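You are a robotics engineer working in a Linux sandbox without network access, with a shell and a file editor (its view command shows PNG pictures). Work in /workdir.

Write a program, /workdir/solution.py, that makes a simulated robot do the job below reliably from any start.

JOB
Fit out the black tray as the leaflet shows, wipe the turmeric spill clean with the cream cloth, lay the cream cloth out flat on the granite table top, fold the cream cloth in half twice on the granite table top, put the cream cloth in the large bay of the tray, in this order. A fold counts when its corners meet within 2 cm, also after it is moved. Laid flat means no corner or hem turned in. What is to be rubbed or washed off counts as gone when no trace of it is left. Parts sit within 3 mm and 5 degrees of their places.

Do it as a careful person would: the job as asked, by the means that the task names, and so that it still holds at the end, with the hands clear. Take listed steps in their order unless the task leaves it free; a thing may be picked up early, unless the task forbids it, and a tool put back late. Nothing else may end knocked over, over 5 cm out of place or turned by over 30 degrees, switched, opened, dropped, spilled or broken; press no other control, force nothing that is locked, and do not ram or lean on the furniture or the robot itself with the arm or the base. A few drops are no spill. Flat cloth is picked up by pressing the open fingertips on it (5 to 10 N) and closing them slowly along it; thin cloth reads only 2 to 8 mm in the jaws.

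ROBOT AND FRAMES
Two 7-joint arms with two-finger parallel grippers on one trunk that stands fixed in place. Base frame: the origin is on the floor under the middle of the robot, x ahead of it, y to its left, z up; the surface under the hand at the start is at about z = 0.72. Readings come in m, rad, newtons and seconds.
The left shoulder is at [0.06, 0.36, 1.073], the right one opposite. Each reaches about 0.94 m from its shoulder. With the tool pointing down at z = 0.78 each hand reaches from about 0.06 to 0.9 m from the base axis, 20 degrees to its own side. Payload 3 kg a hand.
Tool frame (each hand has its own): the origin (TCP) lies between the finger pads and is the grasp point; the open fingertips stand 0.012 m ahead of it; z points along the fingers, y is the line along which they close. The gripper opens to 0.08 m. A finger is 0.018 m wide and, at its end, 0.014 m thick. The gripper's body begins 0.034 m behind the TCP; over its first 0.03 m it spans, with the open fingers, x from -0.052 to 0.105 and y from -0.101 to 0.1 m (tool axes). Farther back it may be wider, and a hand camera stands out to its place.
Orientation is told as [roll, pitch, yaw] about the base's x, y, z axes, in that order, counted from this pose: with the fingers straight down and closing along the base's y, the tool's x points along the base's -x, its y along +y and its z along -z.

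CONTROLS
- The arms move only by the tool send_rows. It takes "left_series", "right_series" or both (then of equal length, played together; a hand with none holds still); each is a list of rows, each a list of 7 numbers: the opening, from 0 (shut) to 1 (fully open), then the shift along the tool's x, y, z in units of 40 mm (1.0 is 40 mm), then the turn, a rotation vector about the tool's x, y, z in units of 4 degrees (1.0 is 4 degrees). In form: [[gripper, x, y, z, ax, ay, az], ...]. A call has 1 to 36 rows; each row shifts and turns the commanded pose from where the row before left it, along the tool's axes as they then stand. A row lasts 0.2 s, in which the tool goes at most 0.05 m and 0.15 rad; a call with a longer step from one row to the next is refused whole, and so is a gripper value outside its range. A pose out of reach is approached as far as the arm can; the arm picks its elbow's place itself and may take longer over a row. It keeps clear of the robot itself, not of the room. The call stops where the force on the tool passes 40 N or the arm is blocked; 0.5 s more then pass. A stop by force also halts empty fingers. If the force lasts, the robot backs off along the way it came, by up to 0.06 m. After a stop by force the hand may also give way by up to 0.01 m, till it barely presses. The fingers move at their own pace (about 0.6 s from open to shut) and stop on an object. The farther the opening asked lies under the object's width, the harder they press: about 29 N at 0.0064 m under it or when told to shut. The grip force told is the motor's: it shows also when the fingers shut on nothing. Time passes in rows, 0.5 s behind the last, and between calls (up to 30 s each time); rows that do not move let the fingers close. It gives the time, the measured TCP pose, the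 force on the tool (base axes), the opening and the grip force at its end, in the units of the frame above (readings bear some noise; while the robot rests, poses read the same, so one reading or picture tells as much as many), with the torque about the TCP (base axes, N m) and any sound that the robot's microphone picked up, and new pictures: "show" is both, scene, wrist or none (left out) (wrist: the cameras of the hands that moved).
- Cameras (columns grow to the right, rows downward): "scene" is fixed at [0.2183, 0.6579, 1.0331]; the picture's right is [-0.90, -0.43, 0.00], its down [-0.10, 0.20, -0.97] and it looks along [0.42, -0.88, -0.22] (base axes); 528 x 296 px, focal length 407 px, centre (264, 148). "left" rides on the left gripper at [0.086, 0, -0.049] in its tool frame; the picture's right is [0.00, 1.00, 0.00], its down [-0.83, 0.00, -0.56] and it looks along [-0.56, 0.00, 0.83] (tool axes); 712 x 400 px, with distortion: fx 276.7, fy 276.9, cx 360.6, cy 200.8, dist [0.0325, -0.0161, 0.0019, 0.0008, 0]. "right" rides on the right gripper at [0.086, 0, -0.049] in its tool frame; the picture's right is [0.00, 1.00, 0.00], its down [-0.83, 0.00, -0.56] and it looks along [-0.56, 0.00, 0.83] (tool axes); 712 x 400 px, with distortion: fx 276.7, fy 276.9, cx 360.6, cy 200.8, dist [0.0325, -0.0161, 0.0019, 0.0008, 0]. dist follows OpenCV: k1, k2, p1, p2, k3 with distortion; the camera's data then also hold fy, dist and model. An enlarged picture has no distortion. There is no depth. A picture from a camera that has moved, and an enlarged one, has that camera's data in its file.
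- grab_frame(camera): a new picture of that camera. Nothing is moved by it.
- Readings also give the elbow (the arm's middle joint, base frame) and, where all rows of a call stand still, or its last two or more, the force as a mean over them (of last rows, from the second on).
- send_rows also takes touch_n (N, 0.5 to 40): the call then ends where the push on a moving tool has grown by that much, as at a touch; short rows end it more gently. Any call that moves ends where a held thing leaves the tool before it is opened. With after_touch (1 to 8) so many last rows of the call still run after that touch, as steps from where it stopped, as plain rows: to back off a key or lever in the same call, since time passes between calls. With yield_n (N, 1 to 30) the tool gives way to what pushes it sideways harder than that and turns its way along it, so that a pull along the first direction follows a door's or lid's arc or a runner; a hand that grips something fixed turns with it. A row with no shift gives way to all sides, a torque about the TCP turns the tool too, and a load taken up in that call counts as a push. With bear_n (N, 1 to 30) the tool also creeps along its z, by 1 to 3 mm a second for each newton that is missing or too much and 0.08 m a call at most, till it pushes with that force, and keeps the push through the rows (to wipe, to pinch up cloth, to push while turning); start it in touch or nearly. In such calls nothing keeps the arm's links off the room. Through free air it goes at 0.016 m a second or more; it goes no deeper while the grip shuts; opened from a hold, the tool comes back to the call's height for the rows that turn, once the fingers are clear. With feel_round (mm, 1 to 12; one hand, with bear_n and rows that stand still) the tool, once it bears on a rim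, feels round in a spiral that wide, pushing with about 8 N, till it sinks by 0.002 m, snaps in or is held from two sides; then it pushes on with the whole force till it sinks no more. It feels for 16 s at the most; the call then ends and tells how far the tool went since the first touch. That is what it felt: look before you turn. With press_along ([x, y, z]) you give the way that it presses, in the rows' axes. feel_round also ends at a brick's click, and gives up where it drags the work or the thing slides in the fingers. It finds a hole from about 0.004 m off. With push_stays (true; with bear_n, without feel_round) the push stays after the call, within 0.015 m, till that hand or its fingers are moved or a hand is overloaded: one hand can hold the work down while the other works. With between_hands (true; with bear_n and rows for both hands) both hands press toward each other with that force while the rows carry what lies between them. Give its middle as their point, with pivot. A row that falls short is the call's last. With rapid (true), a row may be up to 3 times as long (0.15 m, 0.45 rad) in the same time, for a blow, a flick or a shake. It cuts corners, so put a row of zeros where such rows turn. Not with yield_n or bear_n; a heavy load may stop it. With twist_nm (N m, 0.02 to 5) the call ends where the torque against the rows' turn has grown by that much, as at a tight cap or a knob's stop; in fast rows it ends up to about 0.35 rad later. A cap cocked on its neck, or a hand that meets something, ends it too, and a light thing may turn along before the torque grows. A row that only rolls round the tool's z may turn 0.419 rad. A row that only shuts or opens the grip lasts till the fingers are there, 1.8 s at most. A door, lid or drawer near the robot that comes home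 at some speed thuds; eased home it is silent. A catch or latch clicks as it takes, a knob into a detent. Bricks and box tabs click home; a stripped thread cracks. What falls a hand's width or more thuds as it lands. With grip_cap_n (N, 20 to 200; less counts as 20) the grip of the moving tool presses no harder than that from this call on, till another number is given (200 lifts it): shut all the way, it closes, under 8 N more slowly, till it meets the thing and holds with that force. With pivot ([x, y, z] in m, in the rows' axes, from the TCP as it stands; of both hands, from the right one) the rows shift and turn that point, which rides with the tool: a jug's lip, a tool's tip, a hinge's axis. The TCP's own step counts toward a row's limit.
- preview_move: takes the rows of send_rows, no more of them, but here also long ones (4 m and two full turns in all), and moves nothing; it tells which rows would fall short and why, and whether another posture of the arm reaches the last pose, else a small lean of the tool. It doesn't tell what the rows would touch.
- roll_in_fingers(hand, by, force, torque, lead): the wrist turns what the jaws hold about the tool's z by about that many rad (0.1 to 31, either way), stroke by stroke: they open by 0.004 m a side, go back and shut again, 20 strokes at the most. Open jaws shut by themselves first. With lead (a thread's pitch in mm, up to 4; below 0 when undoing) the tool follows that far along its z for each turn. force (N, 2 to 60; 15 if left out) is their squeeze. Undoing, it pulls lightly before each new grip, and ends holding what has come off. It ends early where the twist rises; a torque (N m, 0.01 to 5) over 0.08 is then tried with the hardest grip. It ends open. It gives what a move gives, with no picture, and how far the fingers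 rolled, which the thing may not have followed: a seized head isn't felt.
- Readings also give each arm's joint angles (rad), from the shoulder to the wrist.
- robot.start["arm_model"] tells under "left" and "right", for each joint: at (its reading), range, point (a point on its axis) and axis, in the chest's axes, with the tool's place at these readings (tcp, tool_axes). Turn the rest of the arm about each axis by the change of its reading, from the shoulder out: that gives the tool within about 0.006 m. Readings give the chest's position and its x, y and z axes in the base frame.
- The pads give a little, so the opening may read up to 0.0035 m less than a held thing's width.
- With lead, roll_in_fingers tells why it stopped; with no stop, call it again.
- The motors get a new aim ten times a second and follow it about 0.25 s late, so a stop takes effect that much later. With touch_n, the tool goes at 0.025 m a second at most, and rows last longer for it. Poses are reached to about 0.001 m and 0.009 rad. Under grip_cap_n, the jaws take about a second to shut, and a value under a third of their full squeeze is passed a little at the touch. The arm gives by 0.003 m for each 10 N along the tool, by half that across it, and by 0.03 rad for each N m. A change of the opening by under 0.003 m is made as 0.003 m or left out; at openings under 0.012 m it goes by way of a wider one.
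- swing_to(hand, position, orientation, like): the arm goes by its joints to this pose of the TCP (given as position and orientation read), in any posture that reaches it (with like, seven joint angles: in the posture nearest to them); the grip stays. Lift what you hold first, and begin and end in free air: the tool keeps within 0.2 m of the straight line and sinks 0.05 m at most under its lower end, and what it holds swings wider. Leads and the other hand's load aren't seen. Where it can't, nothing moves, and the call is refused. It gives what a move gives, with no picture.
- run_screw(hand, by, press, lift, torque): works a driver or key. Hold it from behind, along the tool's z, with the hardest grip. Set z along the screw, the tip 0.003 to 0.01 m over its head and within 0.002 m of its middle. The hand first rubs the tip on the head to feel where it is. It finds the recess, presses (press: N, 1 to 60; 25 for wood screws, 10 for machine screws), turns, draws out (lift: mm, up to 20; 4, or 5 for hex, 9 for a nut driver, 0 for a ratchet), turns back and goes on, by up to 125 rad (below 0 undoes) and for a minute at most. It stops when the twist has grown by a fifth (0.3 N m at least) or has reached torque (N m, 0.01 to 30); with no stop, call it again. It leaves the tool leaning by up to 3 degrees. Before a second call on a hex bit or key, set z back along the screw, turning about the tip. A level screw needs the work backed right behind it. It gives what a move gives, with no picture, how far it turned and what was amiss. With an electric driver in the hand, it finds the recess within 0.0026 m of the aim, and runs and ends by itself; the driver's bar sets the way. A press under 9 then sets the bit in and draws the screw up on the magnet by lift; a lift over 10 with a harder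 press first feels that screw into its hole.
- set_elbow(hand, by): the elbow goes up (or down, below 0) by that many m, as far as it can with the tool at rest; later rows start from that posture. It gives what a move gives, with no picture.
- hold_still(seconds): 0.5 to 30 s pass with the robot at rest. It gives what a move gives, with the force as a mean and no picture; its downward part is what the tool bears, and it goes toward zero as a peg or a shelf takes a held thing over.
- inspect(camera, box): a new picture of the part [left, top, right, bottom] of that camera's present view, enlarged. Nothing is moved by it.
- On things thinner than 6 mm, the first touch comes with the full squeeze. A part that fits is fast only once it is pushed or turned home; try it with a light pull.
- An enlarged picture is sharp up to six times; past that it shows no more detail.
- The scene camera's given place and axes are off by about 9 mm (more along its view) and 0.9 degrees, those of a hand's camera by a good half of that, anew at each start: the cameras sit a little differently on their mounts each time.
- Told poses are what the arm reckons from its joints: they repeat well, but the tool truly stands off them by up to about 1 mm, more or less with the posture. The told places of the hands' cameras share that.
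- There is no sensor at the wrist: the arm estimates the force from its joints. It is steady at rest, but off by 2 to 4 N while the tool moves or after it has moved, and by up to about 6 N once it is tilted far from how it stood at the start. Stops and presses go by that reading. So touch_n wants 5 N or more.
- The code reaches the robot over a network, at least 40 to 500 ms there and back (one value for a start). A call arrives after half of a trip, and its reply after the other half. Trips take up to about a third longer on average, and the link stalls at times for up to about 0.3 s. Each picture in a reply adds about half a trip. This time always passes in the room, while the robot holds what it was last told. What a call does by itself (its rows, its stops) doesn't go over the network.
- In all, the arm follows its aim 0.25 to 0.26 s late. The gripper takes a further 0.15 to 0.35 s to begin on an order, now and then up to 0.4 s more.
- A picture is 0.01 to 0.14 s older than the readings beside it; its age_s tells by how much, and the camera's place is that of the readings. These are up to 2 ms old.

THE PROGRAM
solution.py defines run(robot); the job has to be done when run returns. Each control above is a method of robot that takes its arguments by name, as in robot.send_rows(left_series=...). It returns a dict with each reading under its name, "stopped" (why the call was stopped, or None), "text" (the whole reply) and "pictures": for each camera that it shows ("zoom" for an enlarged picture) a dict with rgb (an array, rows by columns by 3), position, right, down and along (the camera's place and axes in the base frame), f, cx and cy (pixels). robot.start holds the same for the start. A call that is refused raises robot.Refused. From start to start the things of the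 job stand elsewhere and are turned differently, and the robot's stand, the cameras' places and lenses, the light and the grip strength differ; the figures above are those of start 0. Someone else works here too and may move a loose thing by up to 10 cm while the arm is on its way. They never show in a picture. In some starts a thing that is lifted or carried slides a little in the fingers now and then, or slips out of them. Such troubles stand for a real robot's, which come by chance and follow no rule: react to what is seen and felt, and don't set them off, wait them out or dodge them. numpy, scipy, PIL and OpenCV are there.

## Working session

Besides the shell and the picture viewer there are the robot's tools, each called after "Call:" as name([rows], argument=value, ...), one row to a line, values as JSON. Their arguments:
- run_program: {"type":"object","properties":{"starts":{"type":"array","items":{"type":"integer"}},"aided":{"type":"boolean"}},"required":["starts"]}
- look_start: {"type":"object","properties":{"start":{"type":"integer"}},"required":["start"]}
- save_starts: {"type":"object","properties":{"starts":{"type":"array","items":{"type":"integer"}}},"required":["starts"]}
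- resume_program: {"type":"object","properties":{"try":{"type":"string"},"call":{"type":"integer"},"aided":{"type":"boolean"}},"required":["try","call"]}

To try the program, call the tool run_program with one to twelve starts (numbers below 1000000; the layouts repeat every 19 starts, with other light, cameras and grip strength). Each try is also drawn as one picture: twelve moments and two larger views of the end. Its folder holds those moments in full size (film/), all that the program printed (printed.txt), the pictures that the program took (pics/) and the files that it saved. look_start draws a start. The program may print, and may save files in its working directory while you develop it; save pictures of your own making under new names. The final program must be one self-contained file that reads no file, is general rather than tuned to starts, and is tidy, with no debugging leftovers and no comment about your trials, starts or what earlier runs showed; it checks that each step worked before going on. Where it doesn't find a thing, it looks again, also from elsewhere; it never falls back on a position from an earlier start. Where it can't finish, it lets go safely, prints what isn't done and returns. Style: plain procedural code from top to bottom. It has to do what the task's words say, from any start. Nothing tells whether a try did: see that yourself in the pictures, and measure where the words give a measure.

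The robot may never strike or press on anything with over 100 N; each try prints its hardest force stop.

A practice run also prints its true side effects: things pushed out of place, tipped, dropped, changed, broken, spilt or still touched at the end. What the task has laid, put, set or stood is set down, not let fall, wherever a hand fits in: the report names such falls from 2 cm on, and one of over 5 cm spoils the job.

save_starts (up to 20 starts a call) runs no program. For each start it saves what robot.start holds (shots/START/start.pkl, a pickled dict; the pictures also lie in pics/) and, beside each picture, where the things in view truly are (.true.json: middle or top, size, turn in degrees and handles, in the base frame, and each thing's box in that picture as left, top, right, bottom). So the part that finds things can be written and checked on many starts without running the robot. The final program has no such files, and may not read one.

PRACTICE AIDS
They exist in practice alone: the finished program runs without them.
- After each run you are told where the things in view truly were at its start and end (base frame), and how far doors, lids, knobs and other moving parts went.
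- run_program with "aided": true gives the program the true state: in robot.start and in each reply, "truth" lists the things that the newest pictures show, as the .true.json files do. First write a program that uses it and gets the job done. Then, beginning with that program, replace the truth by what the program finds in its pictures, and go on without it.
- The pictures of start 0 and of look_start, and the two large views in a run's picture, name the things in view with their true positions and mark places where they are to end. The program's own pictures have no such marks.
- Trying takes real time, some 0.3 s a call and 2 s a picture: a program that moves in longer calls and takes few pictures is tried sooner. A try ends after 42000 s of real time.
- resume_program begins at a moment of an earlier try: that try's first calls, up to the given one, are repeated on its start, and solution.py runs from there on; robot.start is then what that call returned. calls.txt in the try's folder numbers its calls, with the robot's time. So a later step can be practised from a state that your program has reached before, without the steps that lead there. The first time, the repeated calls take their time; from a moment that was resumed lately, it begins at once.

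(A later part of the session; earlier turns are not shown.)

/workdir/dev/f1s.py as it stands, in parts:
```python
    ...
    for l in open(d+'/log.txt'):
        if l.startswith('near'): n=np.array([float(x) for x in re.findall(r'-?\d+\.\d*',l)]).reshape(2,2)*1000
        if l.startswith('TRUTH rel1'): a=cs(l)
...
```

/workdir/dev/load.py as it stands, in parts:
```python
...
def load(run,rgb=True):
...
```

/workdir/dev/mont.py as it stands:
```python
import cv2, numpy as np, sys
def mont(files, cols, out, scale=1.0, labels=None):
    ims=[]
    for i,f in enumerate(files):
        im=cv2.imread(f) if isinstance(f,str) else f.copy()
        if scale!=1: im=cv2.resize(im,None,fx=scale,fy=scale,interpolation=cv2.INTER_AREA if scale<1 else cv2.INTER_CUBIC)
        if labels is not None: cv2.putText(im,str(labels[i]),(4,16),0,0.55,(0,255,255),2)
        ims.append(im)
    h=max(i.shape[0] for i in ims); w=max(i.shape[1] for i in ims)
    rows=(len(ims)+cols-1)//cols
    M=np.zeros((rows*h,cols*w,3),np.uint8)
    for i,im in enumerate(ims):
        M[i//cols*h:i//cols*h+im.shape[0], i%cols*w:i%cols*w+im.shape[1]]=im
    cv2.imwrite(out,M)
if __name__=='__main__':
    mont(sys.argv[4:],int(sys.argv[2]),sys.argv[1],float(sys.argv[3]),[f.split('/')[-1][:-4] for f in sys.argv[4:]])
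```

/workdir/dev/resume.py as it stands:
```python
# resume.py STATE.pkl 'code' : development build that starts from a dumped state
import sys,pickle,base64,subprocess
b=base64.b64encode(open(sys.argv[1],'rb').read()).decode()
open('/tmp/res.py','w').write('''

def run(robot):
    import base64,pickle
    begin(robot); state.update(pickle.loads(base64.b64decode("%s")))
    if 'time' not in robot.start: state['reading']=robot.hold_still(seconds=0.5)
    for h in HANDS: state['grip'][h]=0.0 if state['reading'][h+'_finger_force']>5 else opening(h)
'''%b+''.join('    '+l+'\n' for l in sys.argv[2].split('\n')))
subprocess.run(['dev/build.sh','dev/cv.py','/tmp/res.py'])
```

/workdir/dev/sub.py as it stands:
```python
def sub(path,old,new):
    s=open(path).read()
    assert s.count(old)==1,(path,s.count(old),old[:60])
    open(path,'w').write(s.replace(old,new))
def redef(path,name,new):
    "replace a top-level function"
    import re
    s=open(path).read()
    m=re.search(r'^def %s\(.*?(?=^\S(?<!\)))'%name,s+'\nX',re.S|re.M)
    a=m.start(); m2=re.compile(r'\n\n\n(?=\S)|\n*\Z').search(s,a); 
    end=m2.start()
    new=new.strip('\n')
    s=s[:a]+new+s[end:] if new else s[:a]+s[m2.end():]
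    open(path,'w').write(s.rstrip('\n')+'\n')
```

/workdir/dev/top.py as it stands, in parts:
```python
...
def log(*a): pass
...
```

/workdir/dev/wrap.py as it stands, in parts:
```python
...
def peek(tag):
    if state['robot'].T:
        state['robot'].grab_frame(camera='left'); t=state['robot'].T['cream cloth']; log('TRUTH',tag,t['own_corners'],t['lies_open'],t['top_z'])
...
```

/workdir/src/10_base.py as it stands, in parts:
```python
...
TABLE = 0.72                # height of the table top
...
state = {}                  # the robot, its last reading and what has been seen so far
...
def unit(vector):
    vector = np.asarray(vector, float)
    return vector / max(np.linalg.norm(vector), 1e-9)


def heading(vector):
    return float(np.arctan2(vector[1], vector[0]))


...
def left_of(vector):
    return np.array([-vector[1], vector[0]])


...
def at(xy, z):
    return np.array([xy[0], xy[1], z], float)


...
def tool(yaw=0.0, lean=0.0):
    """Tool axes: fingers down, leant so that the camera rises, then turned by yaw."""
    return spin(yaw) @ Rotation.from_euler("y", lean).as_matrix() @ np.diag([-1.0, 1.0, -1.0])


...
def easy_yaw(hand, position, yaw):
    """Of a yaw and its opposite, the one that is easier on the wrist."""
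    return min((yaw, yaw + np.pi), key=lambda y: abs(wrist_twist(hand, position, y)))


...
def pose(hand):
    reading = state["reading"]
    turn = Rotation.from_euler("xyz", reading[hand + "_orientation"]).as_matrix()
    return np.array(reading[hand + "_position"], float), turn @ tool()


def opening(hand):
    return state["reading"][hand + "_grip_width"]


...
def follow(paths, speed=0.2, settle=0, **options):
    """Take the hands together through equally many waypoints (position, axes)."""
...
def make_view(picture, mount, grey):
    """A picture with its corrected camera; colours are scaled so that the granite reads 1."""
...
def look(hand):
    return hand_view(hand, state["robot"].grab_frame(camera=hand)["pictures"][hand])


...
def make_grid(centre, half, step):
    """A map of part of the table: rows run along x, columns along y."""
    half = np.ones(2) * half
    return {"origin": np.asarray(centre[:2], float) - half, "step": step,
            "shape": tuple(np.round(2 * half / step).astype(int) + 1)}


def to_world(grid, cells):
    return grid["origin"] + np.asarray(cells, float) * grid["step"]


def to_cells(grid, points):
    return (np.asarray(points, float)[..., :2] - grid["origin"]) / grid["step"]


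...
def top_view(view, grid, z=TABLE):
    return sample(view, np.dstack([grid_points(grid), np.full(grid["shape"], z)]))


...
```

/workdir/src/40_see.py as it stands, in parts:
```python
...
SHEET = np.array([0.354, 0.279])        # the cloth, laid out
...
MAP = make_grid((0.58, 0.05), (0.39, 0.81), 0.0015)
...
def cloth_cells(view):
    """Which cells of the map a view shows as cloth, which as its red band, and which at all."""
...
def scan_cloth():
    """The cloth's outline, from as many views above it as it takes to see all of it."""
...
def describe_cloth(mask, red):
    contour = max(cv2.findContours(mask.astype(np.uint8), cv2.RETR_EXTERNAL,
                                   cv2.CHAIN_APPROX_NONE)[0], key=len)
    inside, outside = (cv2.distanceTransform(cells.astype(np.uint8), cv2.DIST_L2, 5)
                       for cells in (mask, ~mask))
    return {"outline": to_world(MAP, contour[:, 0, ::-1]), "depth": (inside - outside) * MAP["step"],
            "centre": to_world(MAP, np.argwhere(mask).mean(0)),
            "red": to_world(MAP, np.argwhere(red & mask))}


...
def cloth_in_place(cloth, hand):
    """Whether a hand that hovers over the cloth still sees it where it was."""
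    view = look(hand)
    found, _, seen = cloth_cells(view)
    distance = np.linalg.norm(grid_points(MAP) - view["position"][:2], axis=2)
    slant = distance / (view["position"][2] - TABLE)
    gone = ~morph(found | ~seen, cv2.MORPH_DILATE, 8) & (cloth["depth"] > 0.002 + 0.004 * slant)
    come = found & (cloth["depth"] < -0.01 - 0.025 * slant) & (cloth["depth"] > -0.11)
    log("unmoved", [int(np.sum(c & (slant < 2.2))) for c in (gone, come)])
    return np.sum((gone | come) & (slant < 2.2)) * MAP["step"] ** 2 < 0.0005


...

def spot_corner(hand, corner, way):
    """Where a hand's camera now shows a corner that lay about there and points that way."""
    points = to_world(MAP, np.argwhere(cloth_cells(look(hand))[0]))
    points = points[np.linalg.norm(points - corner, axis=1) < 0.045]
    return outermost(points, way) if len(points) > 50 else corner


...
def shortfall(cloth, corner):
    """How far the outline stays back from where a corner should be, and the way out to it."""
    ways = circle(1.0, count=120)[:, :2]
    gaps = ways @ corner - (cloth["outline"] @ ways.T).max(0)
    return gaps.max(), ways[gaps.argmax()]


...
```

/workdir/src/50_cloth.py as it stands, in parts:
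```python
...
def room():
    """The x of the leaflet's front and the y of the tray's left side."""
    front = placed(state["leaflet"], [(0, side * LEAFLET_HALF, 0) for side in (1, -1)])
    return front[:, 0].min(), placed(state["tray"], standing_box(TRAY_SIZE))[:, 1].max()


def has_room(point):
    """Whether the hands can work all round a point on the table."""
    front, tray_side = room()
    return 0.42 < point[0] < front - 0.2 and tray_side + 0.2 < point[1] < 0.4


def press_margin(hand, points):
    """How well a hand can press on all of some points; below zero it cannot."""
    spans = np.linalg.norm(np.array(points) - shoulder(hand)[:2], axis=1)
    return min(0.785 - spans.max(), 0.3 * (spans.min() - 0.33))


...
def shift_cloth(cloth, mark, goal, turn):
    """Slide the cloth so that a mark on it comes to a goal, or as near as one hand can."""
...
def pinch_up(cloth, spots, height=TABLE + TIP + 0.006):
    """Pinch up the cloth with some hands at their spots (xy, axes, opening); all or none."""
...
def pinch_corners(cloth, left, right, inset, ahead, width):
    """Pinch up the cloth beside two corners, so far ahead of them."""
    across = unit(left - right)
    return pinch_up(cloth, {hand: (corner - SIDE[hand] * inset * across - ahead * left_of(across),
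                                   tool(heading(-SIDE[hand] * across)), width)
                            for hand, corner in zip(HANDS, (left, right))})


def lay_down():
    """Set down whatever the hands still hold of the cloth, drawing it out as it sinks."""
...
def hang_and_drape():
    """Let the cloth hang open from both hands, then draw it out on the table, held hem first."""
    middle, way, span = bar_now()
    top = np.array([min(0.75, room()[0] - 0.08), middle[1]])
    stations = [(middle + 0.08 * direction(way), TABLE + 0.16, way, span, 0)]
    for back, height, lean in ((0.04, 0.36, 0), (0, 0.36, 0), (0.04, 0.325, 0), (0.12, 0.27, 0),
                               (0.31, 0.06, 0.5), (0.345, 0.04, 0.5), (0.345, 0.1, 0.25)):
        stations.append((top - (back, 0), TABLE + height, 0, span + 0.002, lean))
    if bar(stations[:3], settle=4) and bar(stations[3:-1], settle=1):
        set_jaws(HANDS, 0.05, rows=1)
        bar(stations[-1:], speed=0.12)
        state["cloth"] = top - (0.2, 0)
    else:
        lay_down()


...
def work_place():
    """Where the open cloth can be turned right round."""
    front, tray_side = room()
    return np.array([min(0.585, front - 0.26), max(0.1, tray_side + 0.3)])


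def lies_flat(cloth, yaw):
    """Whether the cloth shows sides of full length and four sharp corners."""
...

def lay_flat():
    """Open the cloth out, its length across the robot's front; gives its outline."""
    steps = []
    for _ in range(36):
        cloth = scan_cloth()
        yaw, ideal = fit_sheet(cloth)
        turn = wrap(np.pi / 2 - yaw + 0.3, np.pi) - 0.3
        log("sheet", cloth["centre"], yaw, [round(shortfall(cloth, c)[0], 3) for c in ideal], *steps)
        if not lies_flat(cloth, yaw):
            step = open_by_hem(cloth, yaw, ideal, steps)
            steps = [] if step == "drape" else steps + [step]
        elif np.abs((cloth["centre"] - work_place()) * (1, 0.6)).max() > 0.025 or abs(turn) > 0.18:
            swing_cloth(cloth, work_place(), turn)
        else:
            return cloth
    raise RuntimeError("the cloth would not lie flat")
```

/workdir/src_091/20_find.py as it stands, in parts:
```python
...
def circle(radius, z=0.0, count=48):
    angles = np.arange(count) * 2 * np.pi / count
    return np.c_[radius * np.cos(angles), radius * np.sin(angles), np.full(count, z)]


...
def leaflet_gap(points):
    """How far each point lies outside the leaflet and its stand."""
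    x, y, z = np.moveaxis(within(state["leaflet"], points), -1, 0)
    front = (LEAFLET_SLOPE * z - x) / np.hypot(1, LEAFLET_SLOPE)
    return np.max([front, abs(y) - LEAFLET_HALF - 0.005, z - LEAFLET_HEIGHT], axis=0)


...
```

```bash
cd /workdir; for s in 481 482 484 486; do echo == $s; sed -n '/FORCED/,$p' runs/094_start$s/log.txt | grep -E '^(sheet|WIDTH|unmoved)|held thing|reach|blocked|force' | cut -c1-170 | head -24; done; grep -h '^wall' runs/093_*/log.txt | tr '\n' ' '; grep -h '^STAGE' runs/093_start468/log.txt; grep -h -E '^(leaflet|edge)' runs/093_*/log.txt | awk '{print $1,$2,$3}' | tr '\n' ';' | cut -c1-900
```

```text
== 481
sheet [0.5284 0.3373] 1.5707963267948966 [np.float64(0.17), np.float64(0.008), np.float64(0.136), np.float64(0.227)]
unmoved [19, 0]
sheet [0.6932 0.3237] 1.6493361431346414 [np.float64(0.17), np.float64(0.008), np.float64(0.134), np.float64(0.222)] stroke
unmoved [11, 0]
sheet [0.5632 0.1098] 0.026179938779914945 [np.float64(0.165), np.float64(0.008), np.float64(0.138), np.float64(0.228)] stroke slide
unmoved [0, 0]
sheet [ 0.5368 -0.0015] 0.44505895925855404 [np.float64(0.171), np.float64(0.008), np.float64(0.132), np.float64(0.227)] stroke slide stroke
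unmoved [0, 0]
sheet [0.5655 0.106 ] 0.05235987755982989 [np.float64(0.001), np.float64(0.172), np.float64(0.22), np.float64(0.14)] stroke slide stroke slide
unmoved [0, 0]
sheet [0.5879 0.0978] 1.7278759594743862 [np.float64(0.003), np.float64(0.172), np.float64(0.223), np.float64(0.139)] stroke slide stroke slide slide
unmoved [0, 0]
sheet [ 0.5623 -0.0279] 0.0 [np.float64(0.223), np.float64(0.14), np.float64(0.002), np.float64(0.175)] stroke slide stroke slide slide slide
unmoved [0, 0]
WIDTH 0.0042 0.0054
WIDTH 0.0041 0.0024
sheet [ 0.4527 -0.0221] 0.07853981633974483 [np.float64(0.226), np.float64(0.132), np.float64(0.01), np.float64(0.184)]
unmoved [0, 0]
sheet [0.4074 0.1302] 0.15707963267948966 [np.float64(0.117), np.float64(0.231), np.float64(0.186), np.float64(0.011)] stroke
unmoved [0, 0]
sheet [0.3934 0.3081] 0.23561944901923448 [np.float64(0.116), np.float64(0.229), np.float64(0.176), np.float64(0.011)] stroke stroke
unmoved [0, 0]
sheet [0.5906 0.1005] 2.0158552860534504 [np.float64(0.121), np.float64(0.229), np.float64(0.173), np.float64(0.011)] stroke stroke slide
unmoved [0, 0]
== 482
sheet [0.524  0.3902] 1.5707963267948966 [np.float64(0.001), np.float64(0.174), np.float64(0.216), np.float64(0.129)]
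unmoved [0, 0]
sheet [ 0.5576 -0.0243] 0.0 [np.float64(0.217), np.float64(0.129), np.float64(0.0), np.float64(0.177)] slide
unmoved [0, 0]
sheet [0.5351 0.0996] 2.356194490192345 [np.float64(0.002), np.float64(0.17), np.float64(0.214), np.float64(0.129)] slide stroke
unmoved [0, 0]
sheet [0.6523 0.2449] 2.303834612632515 [np.float64(0.003), np.float64(0.171), np.float64(0.213), np.float64(0.127)] slide stroke stroke
unmoved [0, 0]
sheet [ 0.5558 -0.0214] 0.0 [np.float64(0.215), np.float64(0.129), np.float64(0.001), np.float64(0.172)] slide stroke stroke slide
unmoved [0, 0]
  #270 573.4 send_ {'bear_n': 8} L [0.4992, 0.0386, 0.7372] [0.002, 0.0, -1.611] F[1.4, -1.5, 4.2] w0.0134 R [0.4948, -0.0872, 0.7352] [-0.003, -0.01, 1.533] F[1.0, 0.8, 
WIDTH 0.0073 0.0042
WIDTH 0.0042 0.002
  #274 588.8 send_  L [0.7311, 0.0387, 1.0802] [-0.002, 0.002, -1.573] F[1.6, 0.1, 0.9] w0.0039 R [0.7497, -0.0883, 1.0812] [-0.005, 0.0, 1.571] F[0.7, -0.5, 1.4] w0.002 
sheet [ 0.7466 -0.0124] 0.39269908169872414 [np.float64(0.244), np.float64(0.096), np.float64(0.018), np.float64(0.208)]
unmoved [78, 110]
sheet [ 0.5507 -0.0074] 3.036872898470133 [np.float64(0.015), np.float64(0.179), np.float64(0.236), np.float64(0.102)] slide
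unmoved [366, 108]
sheet [ 0.5501 -0.0075] 3.036872898470133 [np.float64(0.016), np.float64(0.179), np.float64(0.238), np.float64(0.103)] slide stroke
unmoved [245, 119]
sheet [ 0.5504 -0.0077] 3.0630528372500483 [np.float64(0.016), np.float64(0.183), np.float64(0.238), np.float64(0.098)] slide stroke stroke
unmoved [68, 0]
WIDTH 0.0042 0.0042
WIDTH 0.0039 0.0025
== 484
sheet [0.5175 0.439 ] 1.5969762655748114 [np.float64(0.001), np.float64(0.172), np.float64(0.216), np.float64(0.126)]
unmoved [0, 0]
sheet [ 0.5654 -0.0234] 0.0 [np.float64(0.216), np.float64(0.126), np.float64(0.001), np.float64(0.175)] slide
unmoved [0, 0]
sheet [0.5509 0.1529] 2.9583330821303884 [np.float64(0.002), np.float64(0.174), np.float64(0.215), np.float64(0.125)] slide stroke
unmoved [0, 0]
sheet [0.5387 0.2862] 2.17293491873294 [np.float64(0.002), np.float64(0.172), np.float64(0.214), np.float64(0.126)] slide stroke stroke
unmoved [0, 0]
sheet [ 0.5632 -0.0239] 0.0 [np.float64(0.215), np.float64(0.128), np.float64(0.001), np.float64(0.175)] slide stroke stroke slide
unmoved [0, 0]
WIDTH 0.0067 0.0049
WIDTH 0.0036 0.0047
  #239 482.0 send_  L [0.6481, 0.0349, 0.9806] [0.002, 0.004, -1.597] F[-0.2, 0.3, 0.1] w0.0036 R [0.6349, -0.0928, 0.9624] [0.002, 0.002, 1.55] F[0.1, 0.3, -0.4] w0.0023
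  #240 483.4 send_  L [0.6639, 0.0351, 0.9101] [0.004, 0.004, -1.597] F[-1.1, -0.1, 0.7] w0.0036 R [0.6525, -0.0918, 0.8783] [0.0, 0.0, 1.55] F[0.0, 0.7, 1.4] w0.0023  le
sheet [ 0.6696 -0.0147] 1.9634954084936207 [np.float64(0.026), np.float64(0.199), np.float64(0.238), np.float64(0.121)]
unmoved [413, 729]
sheet [ 0.6669 -0.0051] 2.0682151636132806 [np.float64(0.204), np.float64(0.018), np.float64(0.111), np.float64(0.244)] slide
unmoved [776, 659]
sheet [ 0.6672 -0.0053] 2.0682151636132806 [np.float64(0.203), np.float64(0.018), np.float64(0.112), np.float64(0.244)] slide slide
unmoved [1268, 723]
sheet [ 0.667  -0.0054] 2.0682151636132806 [np.float64(0.203), np.float64(0.018), np.float64(0.112), np.float64(0.244)] slide slide slide
unmoved [1561, 657]
sheet [ 0.6669 -0.0055] 2.0682151636132806 [np.float64(0.203), np.float64(0.018), np.float64(0.112), np.float64(0.245)] slide slide slide slide
unmoved [794, 687]
== 486
sheet [0.516 0.434] 1.5969762655748114 [np.float64(0.002), np.float64(0.175), np.float64(0.216), np.float64(0.13)]
unmoved [0, 0]
sheet [ 0.5242 -0.0281] 3.115412714809878 [np.float64(0.002), np.float64(0.176), np.float64(0.215), np.float64(0.135)] slide
unmoved [0, 0]
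sheet [0.5211 0.0989] 0.0 [np.float64(0.215), np.float64(0.131), np.float64(0.003), np.float64(0.175)] slide stroke
unmoved [0, 0]
sheet [0.4962 0.2235] 2.853613327010729 [np.float64(0.002), np.float64(0.175), np.float64(0.215), np.float64(0.131)] slide stroke stroke
unmoved [0, 0]
sheet [ 0.5196 -0.0271] 0.0 [np.float64(0.216), np.float64(0.135), np.float64(0.002), np.float64(0.174)] slide stroke stroke slide
unmoved [0, 0]
  #239 442.6 send_ {'bear_n': 8} L [0.4615, 0.0334, 0.7367] [-0.004, -0.005, -1.619] F[-0.5, 0.2, 3.2] w0.0237 R [0.4552, -0.0917, 0.7374] [0.004, -0.004, 1.522] F[-0.1, 
WIDTH 0.0063 0.0036
WIDTH 0.0063 0.0028
  #243 454.6 send_  L [0.6989, 0.0356, 1.0832] [0.003, -0.003, -1.574] F[-0.8, -1.8, -1.2] w0.0062 R [0.7047, -0.0919, 1.0811] [0.003, 0.0, 1.567] F[-0.7, 2.9, -0.8] w0.0
sheet [ 0.745  -0.0234] 3.0892327760299634 [np.float64(0.242), np.float64(0.009), np.float64(0.13), np.float64(0.28)]
unmoved [104, 13]
sheet [0.5511 0.1094] 1.4398966328953218 [np.float64(0.009), np.float64(0.219), np.float64(0.272), np.float64(0.142)] slide
unmoved [0, 0]
sheet [0.5483 0.0942] 0.0 [np.float64(0.267), np.float64(0.14), np.float64(0.011), np.float64(0.225)] slide slide
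unmoved [0, 0]
sheet [0.5097 0.2774] 3.115412714809878 [np.float64(0.229), np.float64(0.004), np.float64(0.127), np.float64(0.273)] slide slide stroke
unmoved [0, 0]
sheet [0.5583 0.4559] 0.0 [np.float64(0.125), np.float64(0.27), np.float64(0.228), np.float64(0.005)] slide slide stroke stroke
unmoved [0, 0]
wall 736.0113432407379 wall 661.9617598056793 wall 661.0294179916382 wall 1566.5358302593231 wall 674.4302277565002 wall 638.4524102210999 wall 696.2044770717621 wall 815.2432465553284 wall 693.2644789218903 wall 766.0888102054596 wall 664.9563021659851 wall 676.5910975933075 STAGE begun 5 17.6
STAGE fitted 109 218.3
STAGE wiped 125 275.1
STAGE edge 131 283.2
STAGE flat 170 376.2
STAGE fold1 185 411.7
STAGE fold2 215 473.7
STAGE overhang 248 536.2
STAGE stowed 281 601.2
leaflet [0.7972 0.001;edge 0.6300000000000001 0.8602534;edge 0.631 0.90589666;leaflet [ 0.915;edge 0.679 0.8784583;edge 0.68 0.91288245;leaflet [0.8207 0.128;edge 0.728 0.9111483;edge 0.728 0.8777721;leaflet [0.8554 0.024;edge 0.629 0.9505487;edge 0.6300000000000001 0.97255486;leaflet [0.8453 0.051;edge 0.7290000000000001 0.83302855;edge 0.73 0.76030505;leaflet [ 0.7995;edge 0.6300000000000001 0.92283237;edge 0.631 0.9494134;leaflet [ 0.8902;edge 0.631 0.9340826;edge 0.631 0.9596259;leaflet [ 0.8395;edge 0.53 0.865996;edge 0.53 0.8822744;leaflet [ 0.8435;edge 0.5830000000000001 0.938264;edge 0.5830000000000001 0.9457126;leaflet [0.8589 0.003;edge 0.7290000000000001 0.82238466;edge 0.73 0.8507168;leaflet [ 0.9008;edge 0.629 0.85136807;edge 0.6300000000000001 0.8883889;leaflet [ 0.8756;edge 0.5800000000000001 0.8430536;edge 0.5800000000000001 0.8628348;
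```

```bash
cd /workdir; cp -r src src_094; cat > /tmp/e.py <<'EOF'
import sys; sys.path.insert(0,'dev')
from sub import *
sub('src/40_see.py','''    view = look(hand)
    found, _, seen = cloth_cells(view)
    distance =''','''    if np.linalg.norm(cloth["centre"] - state.pop("doubted", np.inf)) < 0.01:
        return True                     # a tall heap only seems to have moved from close by
    view = look(hand)
    found, _, seen = cloth_cells(view)
    distance =''')
sub('src/40_see.py','''    return np.sum((gone | come) & (slant < 2.2)) * MAP["step"] ** 2 < 0.0005
''','''    if np.sum((gone | come) & (slant < 2.2)) * MAP["step"] ** 2 > 0.0005:
        state["doubted"] = cloth["centre"]
    return "doubted" not in state
''')
sub('src/40_see.py','''"centre": to_world(MAP, np.argwhere(mask).mean(0)),
''','''"centre": to_world(MAP, np.argwhere(mask).mean(0)),
            "cover": mask.sum() * MAP["step"] ** 2 / SHEET.prod(),
''')
sub('src/40_see.py','''def spot_corner(''','''def ends_of(cloth):
    """The two points of the outline that lie farthest apart, the left one first."""
    points = cloth["outline"][::3]
    spans = np.linalg.norm(points[:, None] - points, axis=2)
    return sorted(points[list(np.unravel_index(spans.argmax(), spans.shape))], key=lambda end: -end[1])


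def inward_at(cloth, tip):
    """The way into the cloth from a tip of its outline."""
    near = cloth["outline"][np.linalg.norm(cloth["outline"] - tip, axis=1) < 0.06]
    return unit(near.mean(0) - tip)


def spot_corner(''')
sub('src/50_cloth.py','''    top = np.array([min(0.75, room()[0] - 0.08), middle[1]])
''','''    front, tray_side = room()
    top = np.array([min(0.75, front - 0.08), min(middle[1], max(0.09, tray_side + 0.29))])
''')
sub('src/50_cloth.py','''def lay_flat():''','''def draw_out(cloth, tip):
    """Let the cloth hang from one tip, then draw it out to the left: a corner trails behind."""
    inward = inward_at(cloth, tip)
    spot = tip + 0.026 * inward
    if not pinch_up(cloth, {"left": (spot, tool(easy_yaw("left", spot, heading(left_of(inward)))), 0.045)}):
        return False
    start = np.array([0.53, max(-0.06, room()[1] + 0.13)])
    way = [(at(start + (0, y), TABLE + z), tool()) for y, z in ((0, 0.47), (0.05, 0.42), (0.43, 0.07), (0.47, 0.035))]
    drawn = follow({"left": [(at(spot, TABLE + 0.2), pose("left")[1]), way[0]]}, settle=5)
    peek("hung"); log("WIDTH", opening("left"))
    drawn = drawn and follow({"left": way[1:]})
    state["cloth"] = pose("left")[0][:2] - (0, 0.15 * drawn)
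    lay_down()
    return drawn


def open_heap():
    """Draw a heap out by its trailing corner till it is at full length, then hang it by both
    ends: that leaves one fold, with all four corners showing."""
    for _ in range(12):
        cloth = scan_cloth()
        left, right = ends_of(cloth)
        log("heap", left, right, np.linalg.norm(left - right), cloth["cover"])
        if np.linalg.norm(left - right) > 0.4 and abs(left[0] - right[0]) < 0.15:
            if pinch_corners(cloth, left, right, 0.025, 0, 0.06):
                hang_and_drape()
                return
        elif press_margin("left", [right]) < 0 or right[0] > room()[0] - 0.08 or right[1] < room()[1] + 0.06:
            shift_cloth(cloth, right, work_place() - (0.05, 0.1), 0)
        else:
            draw_out(cloth, right)


def lay_flat():''')
sub('src/50_cloth.py','''log("sheet", cloth["centre"], yaw, [round(shortfall(cloth, c)[0], 3) for c in ideal], *steps)
        if not lies_flat(cloth, yaw):''','''log("sheet", cloth["centre"], round(yaw, 2), np.array([shortfall(cloth, c)[0] for c in ideal]), round(cloth["cover"], 2), *steps)
        if cloth["cover"] < 0.42:
            open_heap()
        elif not lies_flat(cloth, yaw):''')
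EOF
python3 /tmp/e.py; cat dev/sh2.py; cat dev/top.py | head -30; python3 dev/resume.py runs/093_start468/state_fold2.pkl 'open_heap()
scan_cloth(); peek("tri")
lay_flat(); peek("flat")'
```

```text
# sh2.py RUNGLOB 'steps expr' [px] : top views at chosen 'sheet' steps, a row a run
import sys,glob,pickle; sys.path.insert(0,'dev')
from load import *
from mont import mont
for f in sorted(glob.glob('src/*.py')): exec(open(f).read())
ims=[];L=[]; px=int(sys.argv[3]) if len(sys.argv)>3 else 52
for r in sorted(glob.glob('runs/'+sys.argv[1])):
    C=load(r,rgb=False); S=pickle.load(open(sorted(glob.glob(r+'/state_*.pkl'))[0],'rb')); A=[]
    for l in open(r+'/log.txt'):
        if l.startswith('  #') and 'grab_frame' in l: n=int(l.split()[0][1:]); h=l.split()[2]
        if l.startswith('sheet'): A.append((n,h,[float(x) for x in l[l.index('[')+1:l.index(']')].split()]))
    want=list(eval(sys.argv[2]))
    for j in want:
        if j>len(A) or j<-len(A): ims.append(np.zeros((2*px+1,2*px+1,3),np.uint8)); L.append(''); continue
        n,h,c=A[j-1 if j>0 else j]; p=C[n][2]['pictures'][h]; p['rgb']=cv2.imread(p['file'])[...,::-1].copy()
        rgb,_=top_view(make_view(p,S['mount'][h],S['grey'][h]),make_grid(c,0.22,0.22/px/2),TABLE+0.004)
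        ims.append(cv2.resize(np.clip(rgb**0.8*105,0,255).astype(np.uint8)[::-1,::-1,::-1].copy(),(2*px+1,2*px+1),interpolation=cv2.INTER_AREA)); L.append(r[-3:] if j==want[0] else '')
mont(ims,len(want),'view/a.png',1,L)
# top.py RUNGLOB STAGES [offset] [half] : top views of the cloth in the last (or offset) picture before each stage
import sys,glob,pickle; sys.path.insert(0,'dev')
from load import *
from mont import mont
for f in sorted(glob.glob('src/*.py')): exec(open(f).read())
def log(*a): pass
ims=[];L=[]; a=sys.argv
for r in sorted(glob.glob('runs/'+a[1]+'*')):
    C=load(r,rgb=False); lines=open(r+'/log.txt').read().split('\n')
    for st in a[2].split(','):
        st,_,off=st.partition(':'); off=int(off or -1)
        for n in [int(l.split()[2]) for l in lines if l.startswith('STAGE '+st)][-1:]:
            S=pickle.load(open(r+'/state_%s.pkl'%st,'rb'))
            ps=[(k,h) for k,c in enumerate(C) for h in HANDS if h in c[2]['pictures']]
            k,h=ps[sum(k<=n for k,_ in ps)+off]; p=C[k][2]['pictures'][h]; p['rgb']=cv2.imread(p['file'])[...,::-1].copy()
            view=make_view(p,S['mount'][h],S['grey'][h]); half=float(a[3]) if len(a)>3 else 0.115
            rgb,_=top_view(view,make_grid(S['cloth'],half,half/(125 if half<0.15 else 185)),TABLE+0.006)
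            ims.append(np.clip(rgb**0.8*105,0,255).astype(np.uint8)[::-1,::-1,::-1].copy()); L.append(r[-3:]+st[:5])
mont(ims,6 if half<0.15 else 4,'view/a.png',1,L)
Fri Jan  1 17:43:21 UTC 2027
```

Call:
resume_program(try="093_start468", call=215, aided=true)

```text
start 468: the program ran to its end; ended at 993 s after 210 calls; force stops 0; side effects: none; picture: runs/095_start468/film.png
truly, at the start (base frame, m): yellow rack middle [0.523, 0.012, 0.734], turned 83.0 degrees; white soap tub middle [0.745, 0.041, 0.742], turned -77.0 degrees; green scourer middle [0.618, -0.127, 0.73], turned 161.0 degrees; cream cloth middle [0.638, 0.311, 0.725], its own corners [[0.637, 0.345, 0.725], [0.47, 0.191, 0.724], [0.562, 0.322, 0.722], [0.81, 0.428, 0.721]], 57% lying open; turmeric spill middle [0.59, -0.05, 0.72], turned -90.0 degrees; granite table top top [0.65, -0.05, 0.72], turned -90.0 degrees; large bay of the tray top [0.602, -0.385, 0.724], turned -90.0 degrees; leaflet middle [0.892, -0.001, 0.853], turned -91.0 degrees; black tray middle [0.645, -0.385, 0.733], turned -90.0 degrees
truly, at the end (base frame, m): yellow rack middle [0.76, -0.347, 0.738], turned 90.0 degrees; white soap tub middle [0.76, -0.448, 0.746], turned -46.0 degrees; green scourer middle [0.759, -0.348, 0.762], turned -89.0 degrees; cream cloth middle [0.533, 0.114, 0.721], its own corners [[0.644, -0.091, 0.721], [0.381, -0.041, 0.721], [0.432, 0.304, 0.721], [0.7, 0.257, 0.721]], 99% lying open; granite table top top [0.65, -0.05, 0.72], turned -90.0 degrees; large bay of the tray top [0.602, -0.385, 0.724], turned -90.0 degrees; black tray middle [0.644, -0.385, 0.733], turned -90.0 degrees; leaflet middle [0.892, -0.001, 0.853], turned -91.0 degrees
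```

```bash
cd /workdir; grep -E '^(heap|sheet|WIDTH|TRUTH|flat|wall)|held thing|reach|blocked' runs/095_start468/log.txt | cut -c1-190
```

```text
heap [0.451 0.476] [0.5935 0.2915] 0.2331233579030637 0.2663340623291416
WIDTH 0.0021
WIDTH 0.0021
TRUTH hung [[0.466, -0.031, 1.068], [0.522, -0.103, 1.101], [0.505, -0.08, 0.828], [0.591, -0.069, 0.812]] 0.14 1.188
WIDTH 0.0021
heap [0.562  0.4265] [0.5695 0.0905] 0.3360836949332711 0.3831556406050665
WIDTH 0.0052
WIDTH 0.0049
TRUTH hung [[0.593, -0.004, 0.882], [0.422, -0.059, 0.903], [0.53, -0.064, 1.166], [0.552, -0.056, 1.161]] 0.11 1.203
WIDTH 0.0049
heap [0.511 0.44 ] [0.6055 0.1385] 0.31596281426775524 0.4014944414069619
WIDTH 0.0
WIDTH 0.0
heap [0.5125 0.506 ] [0.6145 0.131 ] 0.38862449742650035 0.45097503189356664
WIDTH 0.0
WIDTH 0.0
heap [0.5155 0.497 ] [0.6265 0.119 ] 0.39396065793426643 0.46808365226899945
WIDTH 0.0
WIDTH 0.0
heap [0.523 0.482] [0.6445 0.1085] 0.39276519703252727 0.4727310005467468
WIDTH 0.0
WIDTH 0.0
heap [0.529  0.4685] [0.655 0.101] 0.3885 0.47669491525423724
WIDTH 0.0
WIDTH 0.0
heap [0.535  0.4535] [0.673  0.0845] 0.3939606579342663 0.48744760342628024
WIDTH 0.0
WIDTH 0.0
heap [0.5395 0.4385] [0.691 0.074] 0.39473092100822316 0.4911609258246765
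WIDTH 0.0
WIDTH 0.0
heap [0.5485 0.4235] [0.7045 0.071 ] 0.3854766529895162 0.48649079642792054
WIDTH 0.0
WIDTH 0.0
heap [0.5545 0.416 ] [0.697  0.0605] 0.38299673627852227 0.48519227264443227
WIDTH 0.0
WIDTH 0.0
heap [0.562  0.4055] [0.7135 0.0425] 0.3933462215402609 0.48981683980317114
TRUTH tri [[0.5, 0.01, 0.722], [0.301, 0.038, 0.721], [0.341, 0.357, 0.744], [0.407, 0.276, 0.721]] 0.51 0.761
sheet [0.366  0.1564] 2.75 [0.0363 0.0712 0.2129 0.003 ] 0.49
flat [-112.   21. -257.   19.] False [[0.263, 0.078], [0.495, 0.008], [0.404, 0.294], [0.34, 0.366]]
sheet [0.5248 0.0064] 1.6 [0.0513 0.0382 0.0223 0.201 ] 0.48 slide
flat [ -60.  -38.  -51. -183.] False [[0.417, 0.185], [0.457, -0.107], [0.697, -0.087], [0.506, 0.149]]
sheet [0.5411 0.081 ] 0.42 [0.0278 0.0295 0.027  0.1947] 0.49 slide slide
flat [ -46.  -42.  -43. -178.] False [[0.684, 0.244], [0.409, 0.106], [0.5, -0.113], [0.677, 0.143]]
sheet [0.5458 0.0884] 0.21 [0.0329 0.0273 0.0243 0.1969] 0.5 slide slide slide
flat [ -44.  -43.  -41. -182.] False [[0.716, 0.219], [0.417, 0.136], [0.469, -0.094], [0.691, 0.125]]
WIDTH 0.007 0.0049
WIDTH 0.0026 0.0018
sheet [0.4981 0.0665] 0.1 [0.0166 0.0523 0.0449 0.0046] 0.79
flat [-62. -26. -49.  -5.] [ 6.  2. 10.  3.] [[0.616, 0.218], [0.328, 0.17], [0.353, -0.082], [0.657, -0.052]]
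sheet [0.5345 0.098 ] 1.86 [0.0134 0.0557 0.0386 0.0061] 0.81 slide
flat [-65. -21. -44.  -5.] [ 4.  9. 11.  3.] [[0.365, 0.193], [0.458, -0.08], [0.71, -0.021], [0.626, 0.277]]
sheet [0.5346 0.0999] 3.12 [0.0116 0.053  0.0326 0.0062] 0.83 slide slide
flat [-58. -22. -38.  -8.] [2. 9. 3. 3.] [[0.385, -0.031], [0.681, -0.028], [0.704, 0.228], [0.389, 0.24]]
sheet [0.5683 0.0451] 0.03 [0.0332 0.0087 0.0107 0.057 ] 0.82 slide slide slide
flat [-41.  -8. -61. -19.] [ 8.  2.  5. 11.] [[0.732, 0.184], [0.419, 0.179], [0.424, -0.092], [0.717, -0.075]]
WIDTH 0.0026 0.0026
WIDTH 0.0026 0.0026
sheet [0.4921 0.0479] 0.0 [-0.0038  0.0074  0.0338  0.0128] 0.9
flat [ -1.  -4. -37.  -8.] [ 3.  5. -5.  1.] [[0.663, 0.187], [0.31, 0.181], [0.338, -0.093], [0.655, -0.084]]
sheet [0.5339 0.1154] 1.41 [ 0.0126  0.0155 -0.0009  0.0071] 0.97 slide
flat [-11. -13.  -2. -10.] [6. 3. 1. 2.] [[0.433, 0.302], [0.383, -0.037], [0.644, -0.089], [0.699, 0.259]]
TRUTH flat [[0.644, -0.091, 0.721], [0.381, -0.041, 0.721], [0.432, 0.304, 0.721], [0.7, 0.257, 0.721]] 0.99 0.733
wall 1080.614328622818
```

```bash
cd /workdir; cat dev/load.py; cat > dev/hv.py <<'EOF'
# hv.py RUNGLOB 'steps expr' [px] [cols] : top views at chosen heap/sheet steps with the true corners
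import sys,glob,pickle; sys.path.insert(0,'dev')
from load import *
from mont import mont
for f in sorted(glob.glob('src/*.py')): exec(open(f).read())
ims=[];L=[]; px=int(sys.argv[3]) if len(sys.argv)>3 else 90
want=list(eval(sys.argv[2]))
for r in sorted(glob.glob('runs/'+sys.argv[1])):
    C=load(r,rgb=False); st=sorted(glob.glob(r+'/state_*.pkl')) or sorted(glob.glob('runs/*_start%s/state_begun.pkl'%r.split('start')[1]))
    S=pickle.load(open(st[0],'rb')); A=[]; T=None
    for l in open(r+'/log.txt'):
        if l.startswith('FORCED'): A=[]
        if l.startswith('  #') and 'grab_frame' in l:
            n=int(l.split()[0][1:]); h=l.split()[2]; T=np.array(eval(l[l.index('[['):l.index(']]')+2])) if '[[' in l else None
        if l.startswith(('sheet','heap')):
            v=np.array([float(x) for x in re.findall(r'-?\d+\.\d*',l)])
            A.append((n,h,v[:2] if l[0]=='s' else (v[:2]+v[2:4])/2,T,l[0]))
    for j in want:
        if j>len(A) or j<-len(A):
            if len(sys.argv)<5: ims.append(np.zeros((2*px+1,2*px+1,3),np.uint8)); L.append('')
            continue
        n,h,c,T,k=A[j-1 if j>0 else j]; p=C[n][2]['pictures'][h]; p['rgb']=cv2.imread(p['file'])[...,::-1].copy()
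        g=make_grid(c,0.24,0.24/px/2); rgb,_=top_view(make_view(p,S['mount'][h],S['grey'][h]),g,TABLE+0.004)
        im=np.clip(rgb**0.8*105,0,255).astype(np.uint8)
        for q in ([] if T is None else T): cv2.circle(im,tuple(int(x) for x in to_cells(g,q)[::-1]),4,(0,0,255),-1)
        ims.append(cv2.resize(im[::-1,::-1,::-1].copy(),(2*px+1,2*px+1),interpolation=cv2.INTER_AREA)); L.append('%s %s%d'%(r[-3:],k,j) if px>70 or j==want[0] else k)
mont(ims,int(sys.argv[4]) if len(sys.argv)>4 else len(want),'view/a.png',1,L)
EOF
python3 dev/hv.py '095*' '[1,2,3,4,5,12,13,16,17,20,21,22]' 110 6
```

```text
import pickle,glob,cv2,os,re,numpy as np
def load(run,rgb=True):
    d=run if os.path.isdir(run) else 'runs/'+run
    C=[]
    with open(d+'/calls.pkl','rb') as f:
        while True:
            try: C.append(pickle.load(f))
            except EOFError: break
    for cam in ('left','right','scene','zoom'):
        fs=sorted(glob.glob(f'{d}/pics/*_{cam}.png'),key=lambda f:int(os.path.basename(f).split('_')[0]))
        ps=[c[2]['pictures'][cam] for c in C if cam in c[2]['pictures']]
        if len(fs)!=len(ps): fs=fs[len(fs)-len(ps):] if len(fs)>len(ps) else [None]*(len(ps)-len(fs))+fs
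        for f,p in zip(fs,ps):
            p['file']=f
            if rgb and f: p['rgb']=cv2.imread(f)[...,::-1].copy()
    return C
def truths(C):
    T={}
    for c in C:
        for x in c[2].get('truth') or []: T[x['name']]=x
    return T
```

View /workdir/view/a.png

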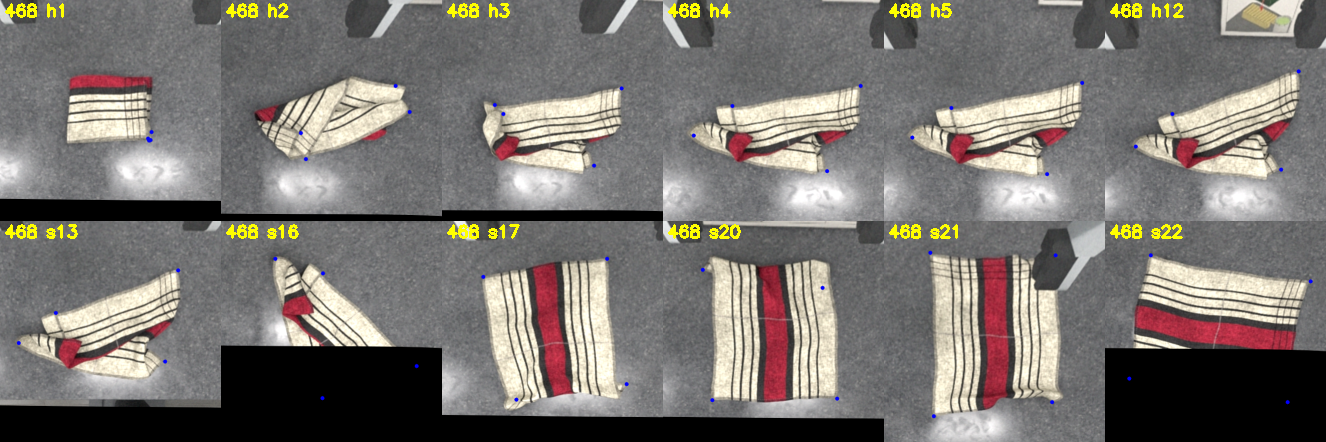

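```bash
cd /workdir; cat > /tmp/e.py <<'EOF'
import sys; sys.path.insert(0,'dev')
from sub import *
redef('src/50_cloth.py','draw_out','''
def draw_out(cloth, tip, crosswise):
    """Let the cloth hang from one tip, then draw it out to the left: a corner trails behind."""
    inward = inward_at(cloth, tip)
    spot = tip + (0.028 if crosswise else 0.038) * inward
    yaw = easy_yaw("left", spot, heading(inward if crosswise else left_of(inward)))
    if not pinch_up(cloth, {"left": (spot, tool(yaw), 0.045)}):
        return False
    start = np.array([0.53, max(-0.06, room()[1] + 0.13)])
    way = [(at(start + (0, y), TABLE + z), tool())
           for y, z in ((0, 0.47), (0.05, 0.42), (0.43, 0.07), (0.47, 0.035))]
    drawn = follow({"left": [(at(spot, TABLE + 0.2), pose("left")[1]), way[0]]}, settle=5)
    peek("hung"); log("WIDTH", opening("left"))
    drawn = drawn and follow({"left": way[1:]})
    state["cloth"] = pose("left")[0][:2] - (0, 0.15 * drawn)
    lay_down()
    return drawn
''')
redef('src/50_cloth.py','open_heap','''
def open_heap():
    """Draw a heap out by its trailing corner till it is at full length, then hang it by both
    ends: that leaves one fold, with all four corners showing."""
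    misses = 0
    for _ in range(12):
        cloth = scan_cloth()
        left, right = ends_of(cloth)
        log("heap", left, right, round(np.linalg.norm(left - right), 3), round(cloth["cover"], 2))
        if not (press_margin("left", [right]) > 0 and leaflet_gap(at(right, TABLE)) > 0.08
                and right[1] > room()[1] + 0.06):
            shift_cloth(cloth, right, work_place() - (0.05, 0.1), 0)
        elif np.linalg.norm(left - right) < 0.375 or abs(left[0] - right[0]) > 0.15 or misses % 3 == 2:
            misses += not draw_out(cloth, right, misses % 2 == 1)
        elif pinch_corners(cloth, left, right, 0.028, 0, 0.05):
            hang_and_drape()
            return
        else:
            misses += 1
''')
EOF
python3 /tmp/e.py; python3 dev/resume.py runs/093_start468/state_fold2.pkl 'open_heap()
log("sheet",scan_cloth()["centre"]); peek("tri")'
```

```text
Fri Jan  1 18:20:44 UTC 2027
```

Call:
resume_program(try="093_start468", call=215, aided=true)

```text
start 468: the program ran to its end; ended at 890 s after 168 calls; force stops 0; side effects: none; picture: runs/096_start468/film.png
truly, at the start (base frame, m): yellow rack middle [0.523, 0.012, 0.734], turned 83.0 degrees; white soap tub middle [0.745, 0.041, 0.742], turned -77.0 degrees; green scourer middle [0.618, -0.127, 0.73], turned 161.0 degrees; cream cloth middle [0.638, 0.311, 0.725], its own corners [[0.637, 0.345, 0.725], [0.47, 0.191, 0.724], [0.562, 0.322, 0.722], [0.81, 0.428, 0.721]], 57% lying open; turmeric spill middle [0.59, -0.05, 0.72], turned -90.0 degrees; granite table top top [0.65, -0.05, 0.72], turned -90.0 degrees; large bay of the tray top [0.602, -0.385, 0.724], turned -90.0 degrees; leaflet middle [0.892, -0.001, 0.853], turned -91.0 degrees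; black tray middle [0.645, -0.385, 0.733], turned -90.0 degrees
truly, at the end (base frame, m): yellow rack middle [0.76, -0.347, 0.738], turned 90.0 degrees; white soap tub middle [0.76, -0.448, 0.746], turned -46.0 degrees; green scourer middle [0.759, -0.348, 0.762], turned -89.0 degrees; cream cloth middle [0.513, 0.263, 0.732], its own corners [[0.658, 0.342, 0.739], [0.557, 0.363, 0.721], [0.489, 0.154, 0.721], [0.459, 0.116, 0.721]], 47% lying open; granite table top top [0.65, -0.05, 0.72], turned -90.0 degrees; large bay of the tray top [0.602, -0.385, 0.724], turned -90.0 degrees; black tray middle [0.644, -0.385, 0.733], turned -90.0 degrees
```

```bash
cd /workdir; r=$(ls -d runs/* | tail -1); grep -E '^(heap|sheet|WIDTH|TRUTH|flat|wall)|held thing|reach|blocked' $r/log.txt | cut -c1-190; python3 dev/hv.py "$(basename $r)" 'range(1,13)' 110 6
```

```text
heap [0.454  0.4775] [0.595  0.2915] 0.233 0.27
WIDTH 0.006
WIDTH 0.0034
TRUTH hung [[0.458, -0.056, 1.086], [0.468, -0.044, 1.101], [0.572, -0.07, 0.849], [0.584, -0.028, 0.838]] 0.14 1.192
WIDTH 0.0034
heap [0.5365 0.443 ] [0.6025 0.107 ] 0.342 0.39
WIDTH 0.0023
WIDTH 0.0018
TRUTH hung [[0.572, -0.006, 0.795], [0.594, -0.098, 0.912], [0.522, -0.102, 1.182], [0.615, -0.063, 0.932]] 0.11 1.19
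WIDTH 0.0018
heap [0.565  0.4085] [0.655  0.0515] 0.368 0.33
WIDTH 0.0057
WIDTH 0.0018
TRUTH hung [[0.554, -0.073, 1.177], [0.556, -0.081, 0.915], [0.563, -0.019, 0.796], [0.533, -0.076, 0.912]] 0.1 1.188
WIDTH 0.0018
heap [0.5245 0.425 ] [0.547 0.065] 0.361 0.39
WIDTH 0.0
WIDTH 0.0
heap [0.541  0.4235] [0.5635 0.059 ] 0.365 0.4
WIDTH 0.0031
WIDTH 0.0031
TRUTH hung [[0.51, -0.033, 0.783], [0.552, -0.118, 0.91], [0.561, -0.071, 1.187], [0.508, -0.06, 0.944]] 0.1 1.19
WIDTH 0.0031
heap [0.5305 0.4325] [0.5485 0.0845] 0.348 0.36
WIDTH 0.0036
WIDTH 0.0029
TRUTH hung [[0.56, -0.063, 1.18], [0.482, -0.051, 0.938], [0.46, -0.121, 0.792], [0.559, -0.089, 0.906]] 0.12 1.201
WIDTH 0.0031
heap [0.5575 0.4325] [0.5035 0.062 ] 0.374 0.35
WIDTH 0.0026
WIDTH 0.0026
TRUTH hung [[0.437, -0.048, 0.789], [0.515, -0.027, 0.897], [0.552, -0.06, 1.187], [0.548, -0.033, 0.959]] 0.12 1.206
WIDTH 0.0026
heap [0.5725 0.419 ] [0.4195 0.0815] 0.371 0.45
WIDTH 0.0062
WIDTH 0.0026
TRUTH hung [[0.592, -0.043, 1.136], [0.53, -0.029, 1.038], [0.475, -0.004, 0.854], [0.524, -0.067, 0.889]] 0.15 1.193
WIDTH 0.0026
heap [0.616 0.425] [0.4075 0.1235] 0.367 0.42
WIDTH 0.0065
WIDTH 0.0055
TRUTH hung [[0.457, -0.009, 0.844], [0.55, -0.063, 0.858], [0.527, -0.056, 1.158], [0.519, -0.005, 1.066]] 0.13 1.199
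WIDTH 0.0036
heap [0.5545 0.4475] [0.4285 0.11  ] 0.36 0.45
WIDTH 0.0101
WIDTH 0.0096
TRUTH hung [[0.598, -0.055, 1.113], [0.567, -0.089, 1.043], [0.452, -0.071, 0.835], [0.508, -0.017, 0.855]] 0.15 1.194
WIDTH 0.0031
heap [0.556 0.434] [0.4015 0.11  ] 0.359 0.42
WIDTH 0.0057
WIDTH 0.0031
TRUTH hung [[0.486, -0.049, 0.859], [0.509, -0.084, 0.88], [0.521, -0.056, 1.161], [0.537, -0.048, 1.084]] 0.12 1.194
WIDTH 0.0029
heap [0.556 0.44 ] [0.412 0.125] 0.346 0.31
WIDTH 0.0049
WIDTH 0.0026
TRUTH hung [[0.604, -0.005, 1.051], [0.551, -0.035, 1.119], [0.517, -0.037, 0.87], [0.48, -0.114, 0.838]] 0.17 1.195
WIDTH 0.0026
sheet [0.5275 0.2696]
TRUTH tri [[0.658, 0.342, 0.739], [0.557, 0.363, 0.721], [0.489, 0.154, 0.721], [0.459, 0.116, 0.721]] 0.47 0.758
wall 1131.1861307621002
```

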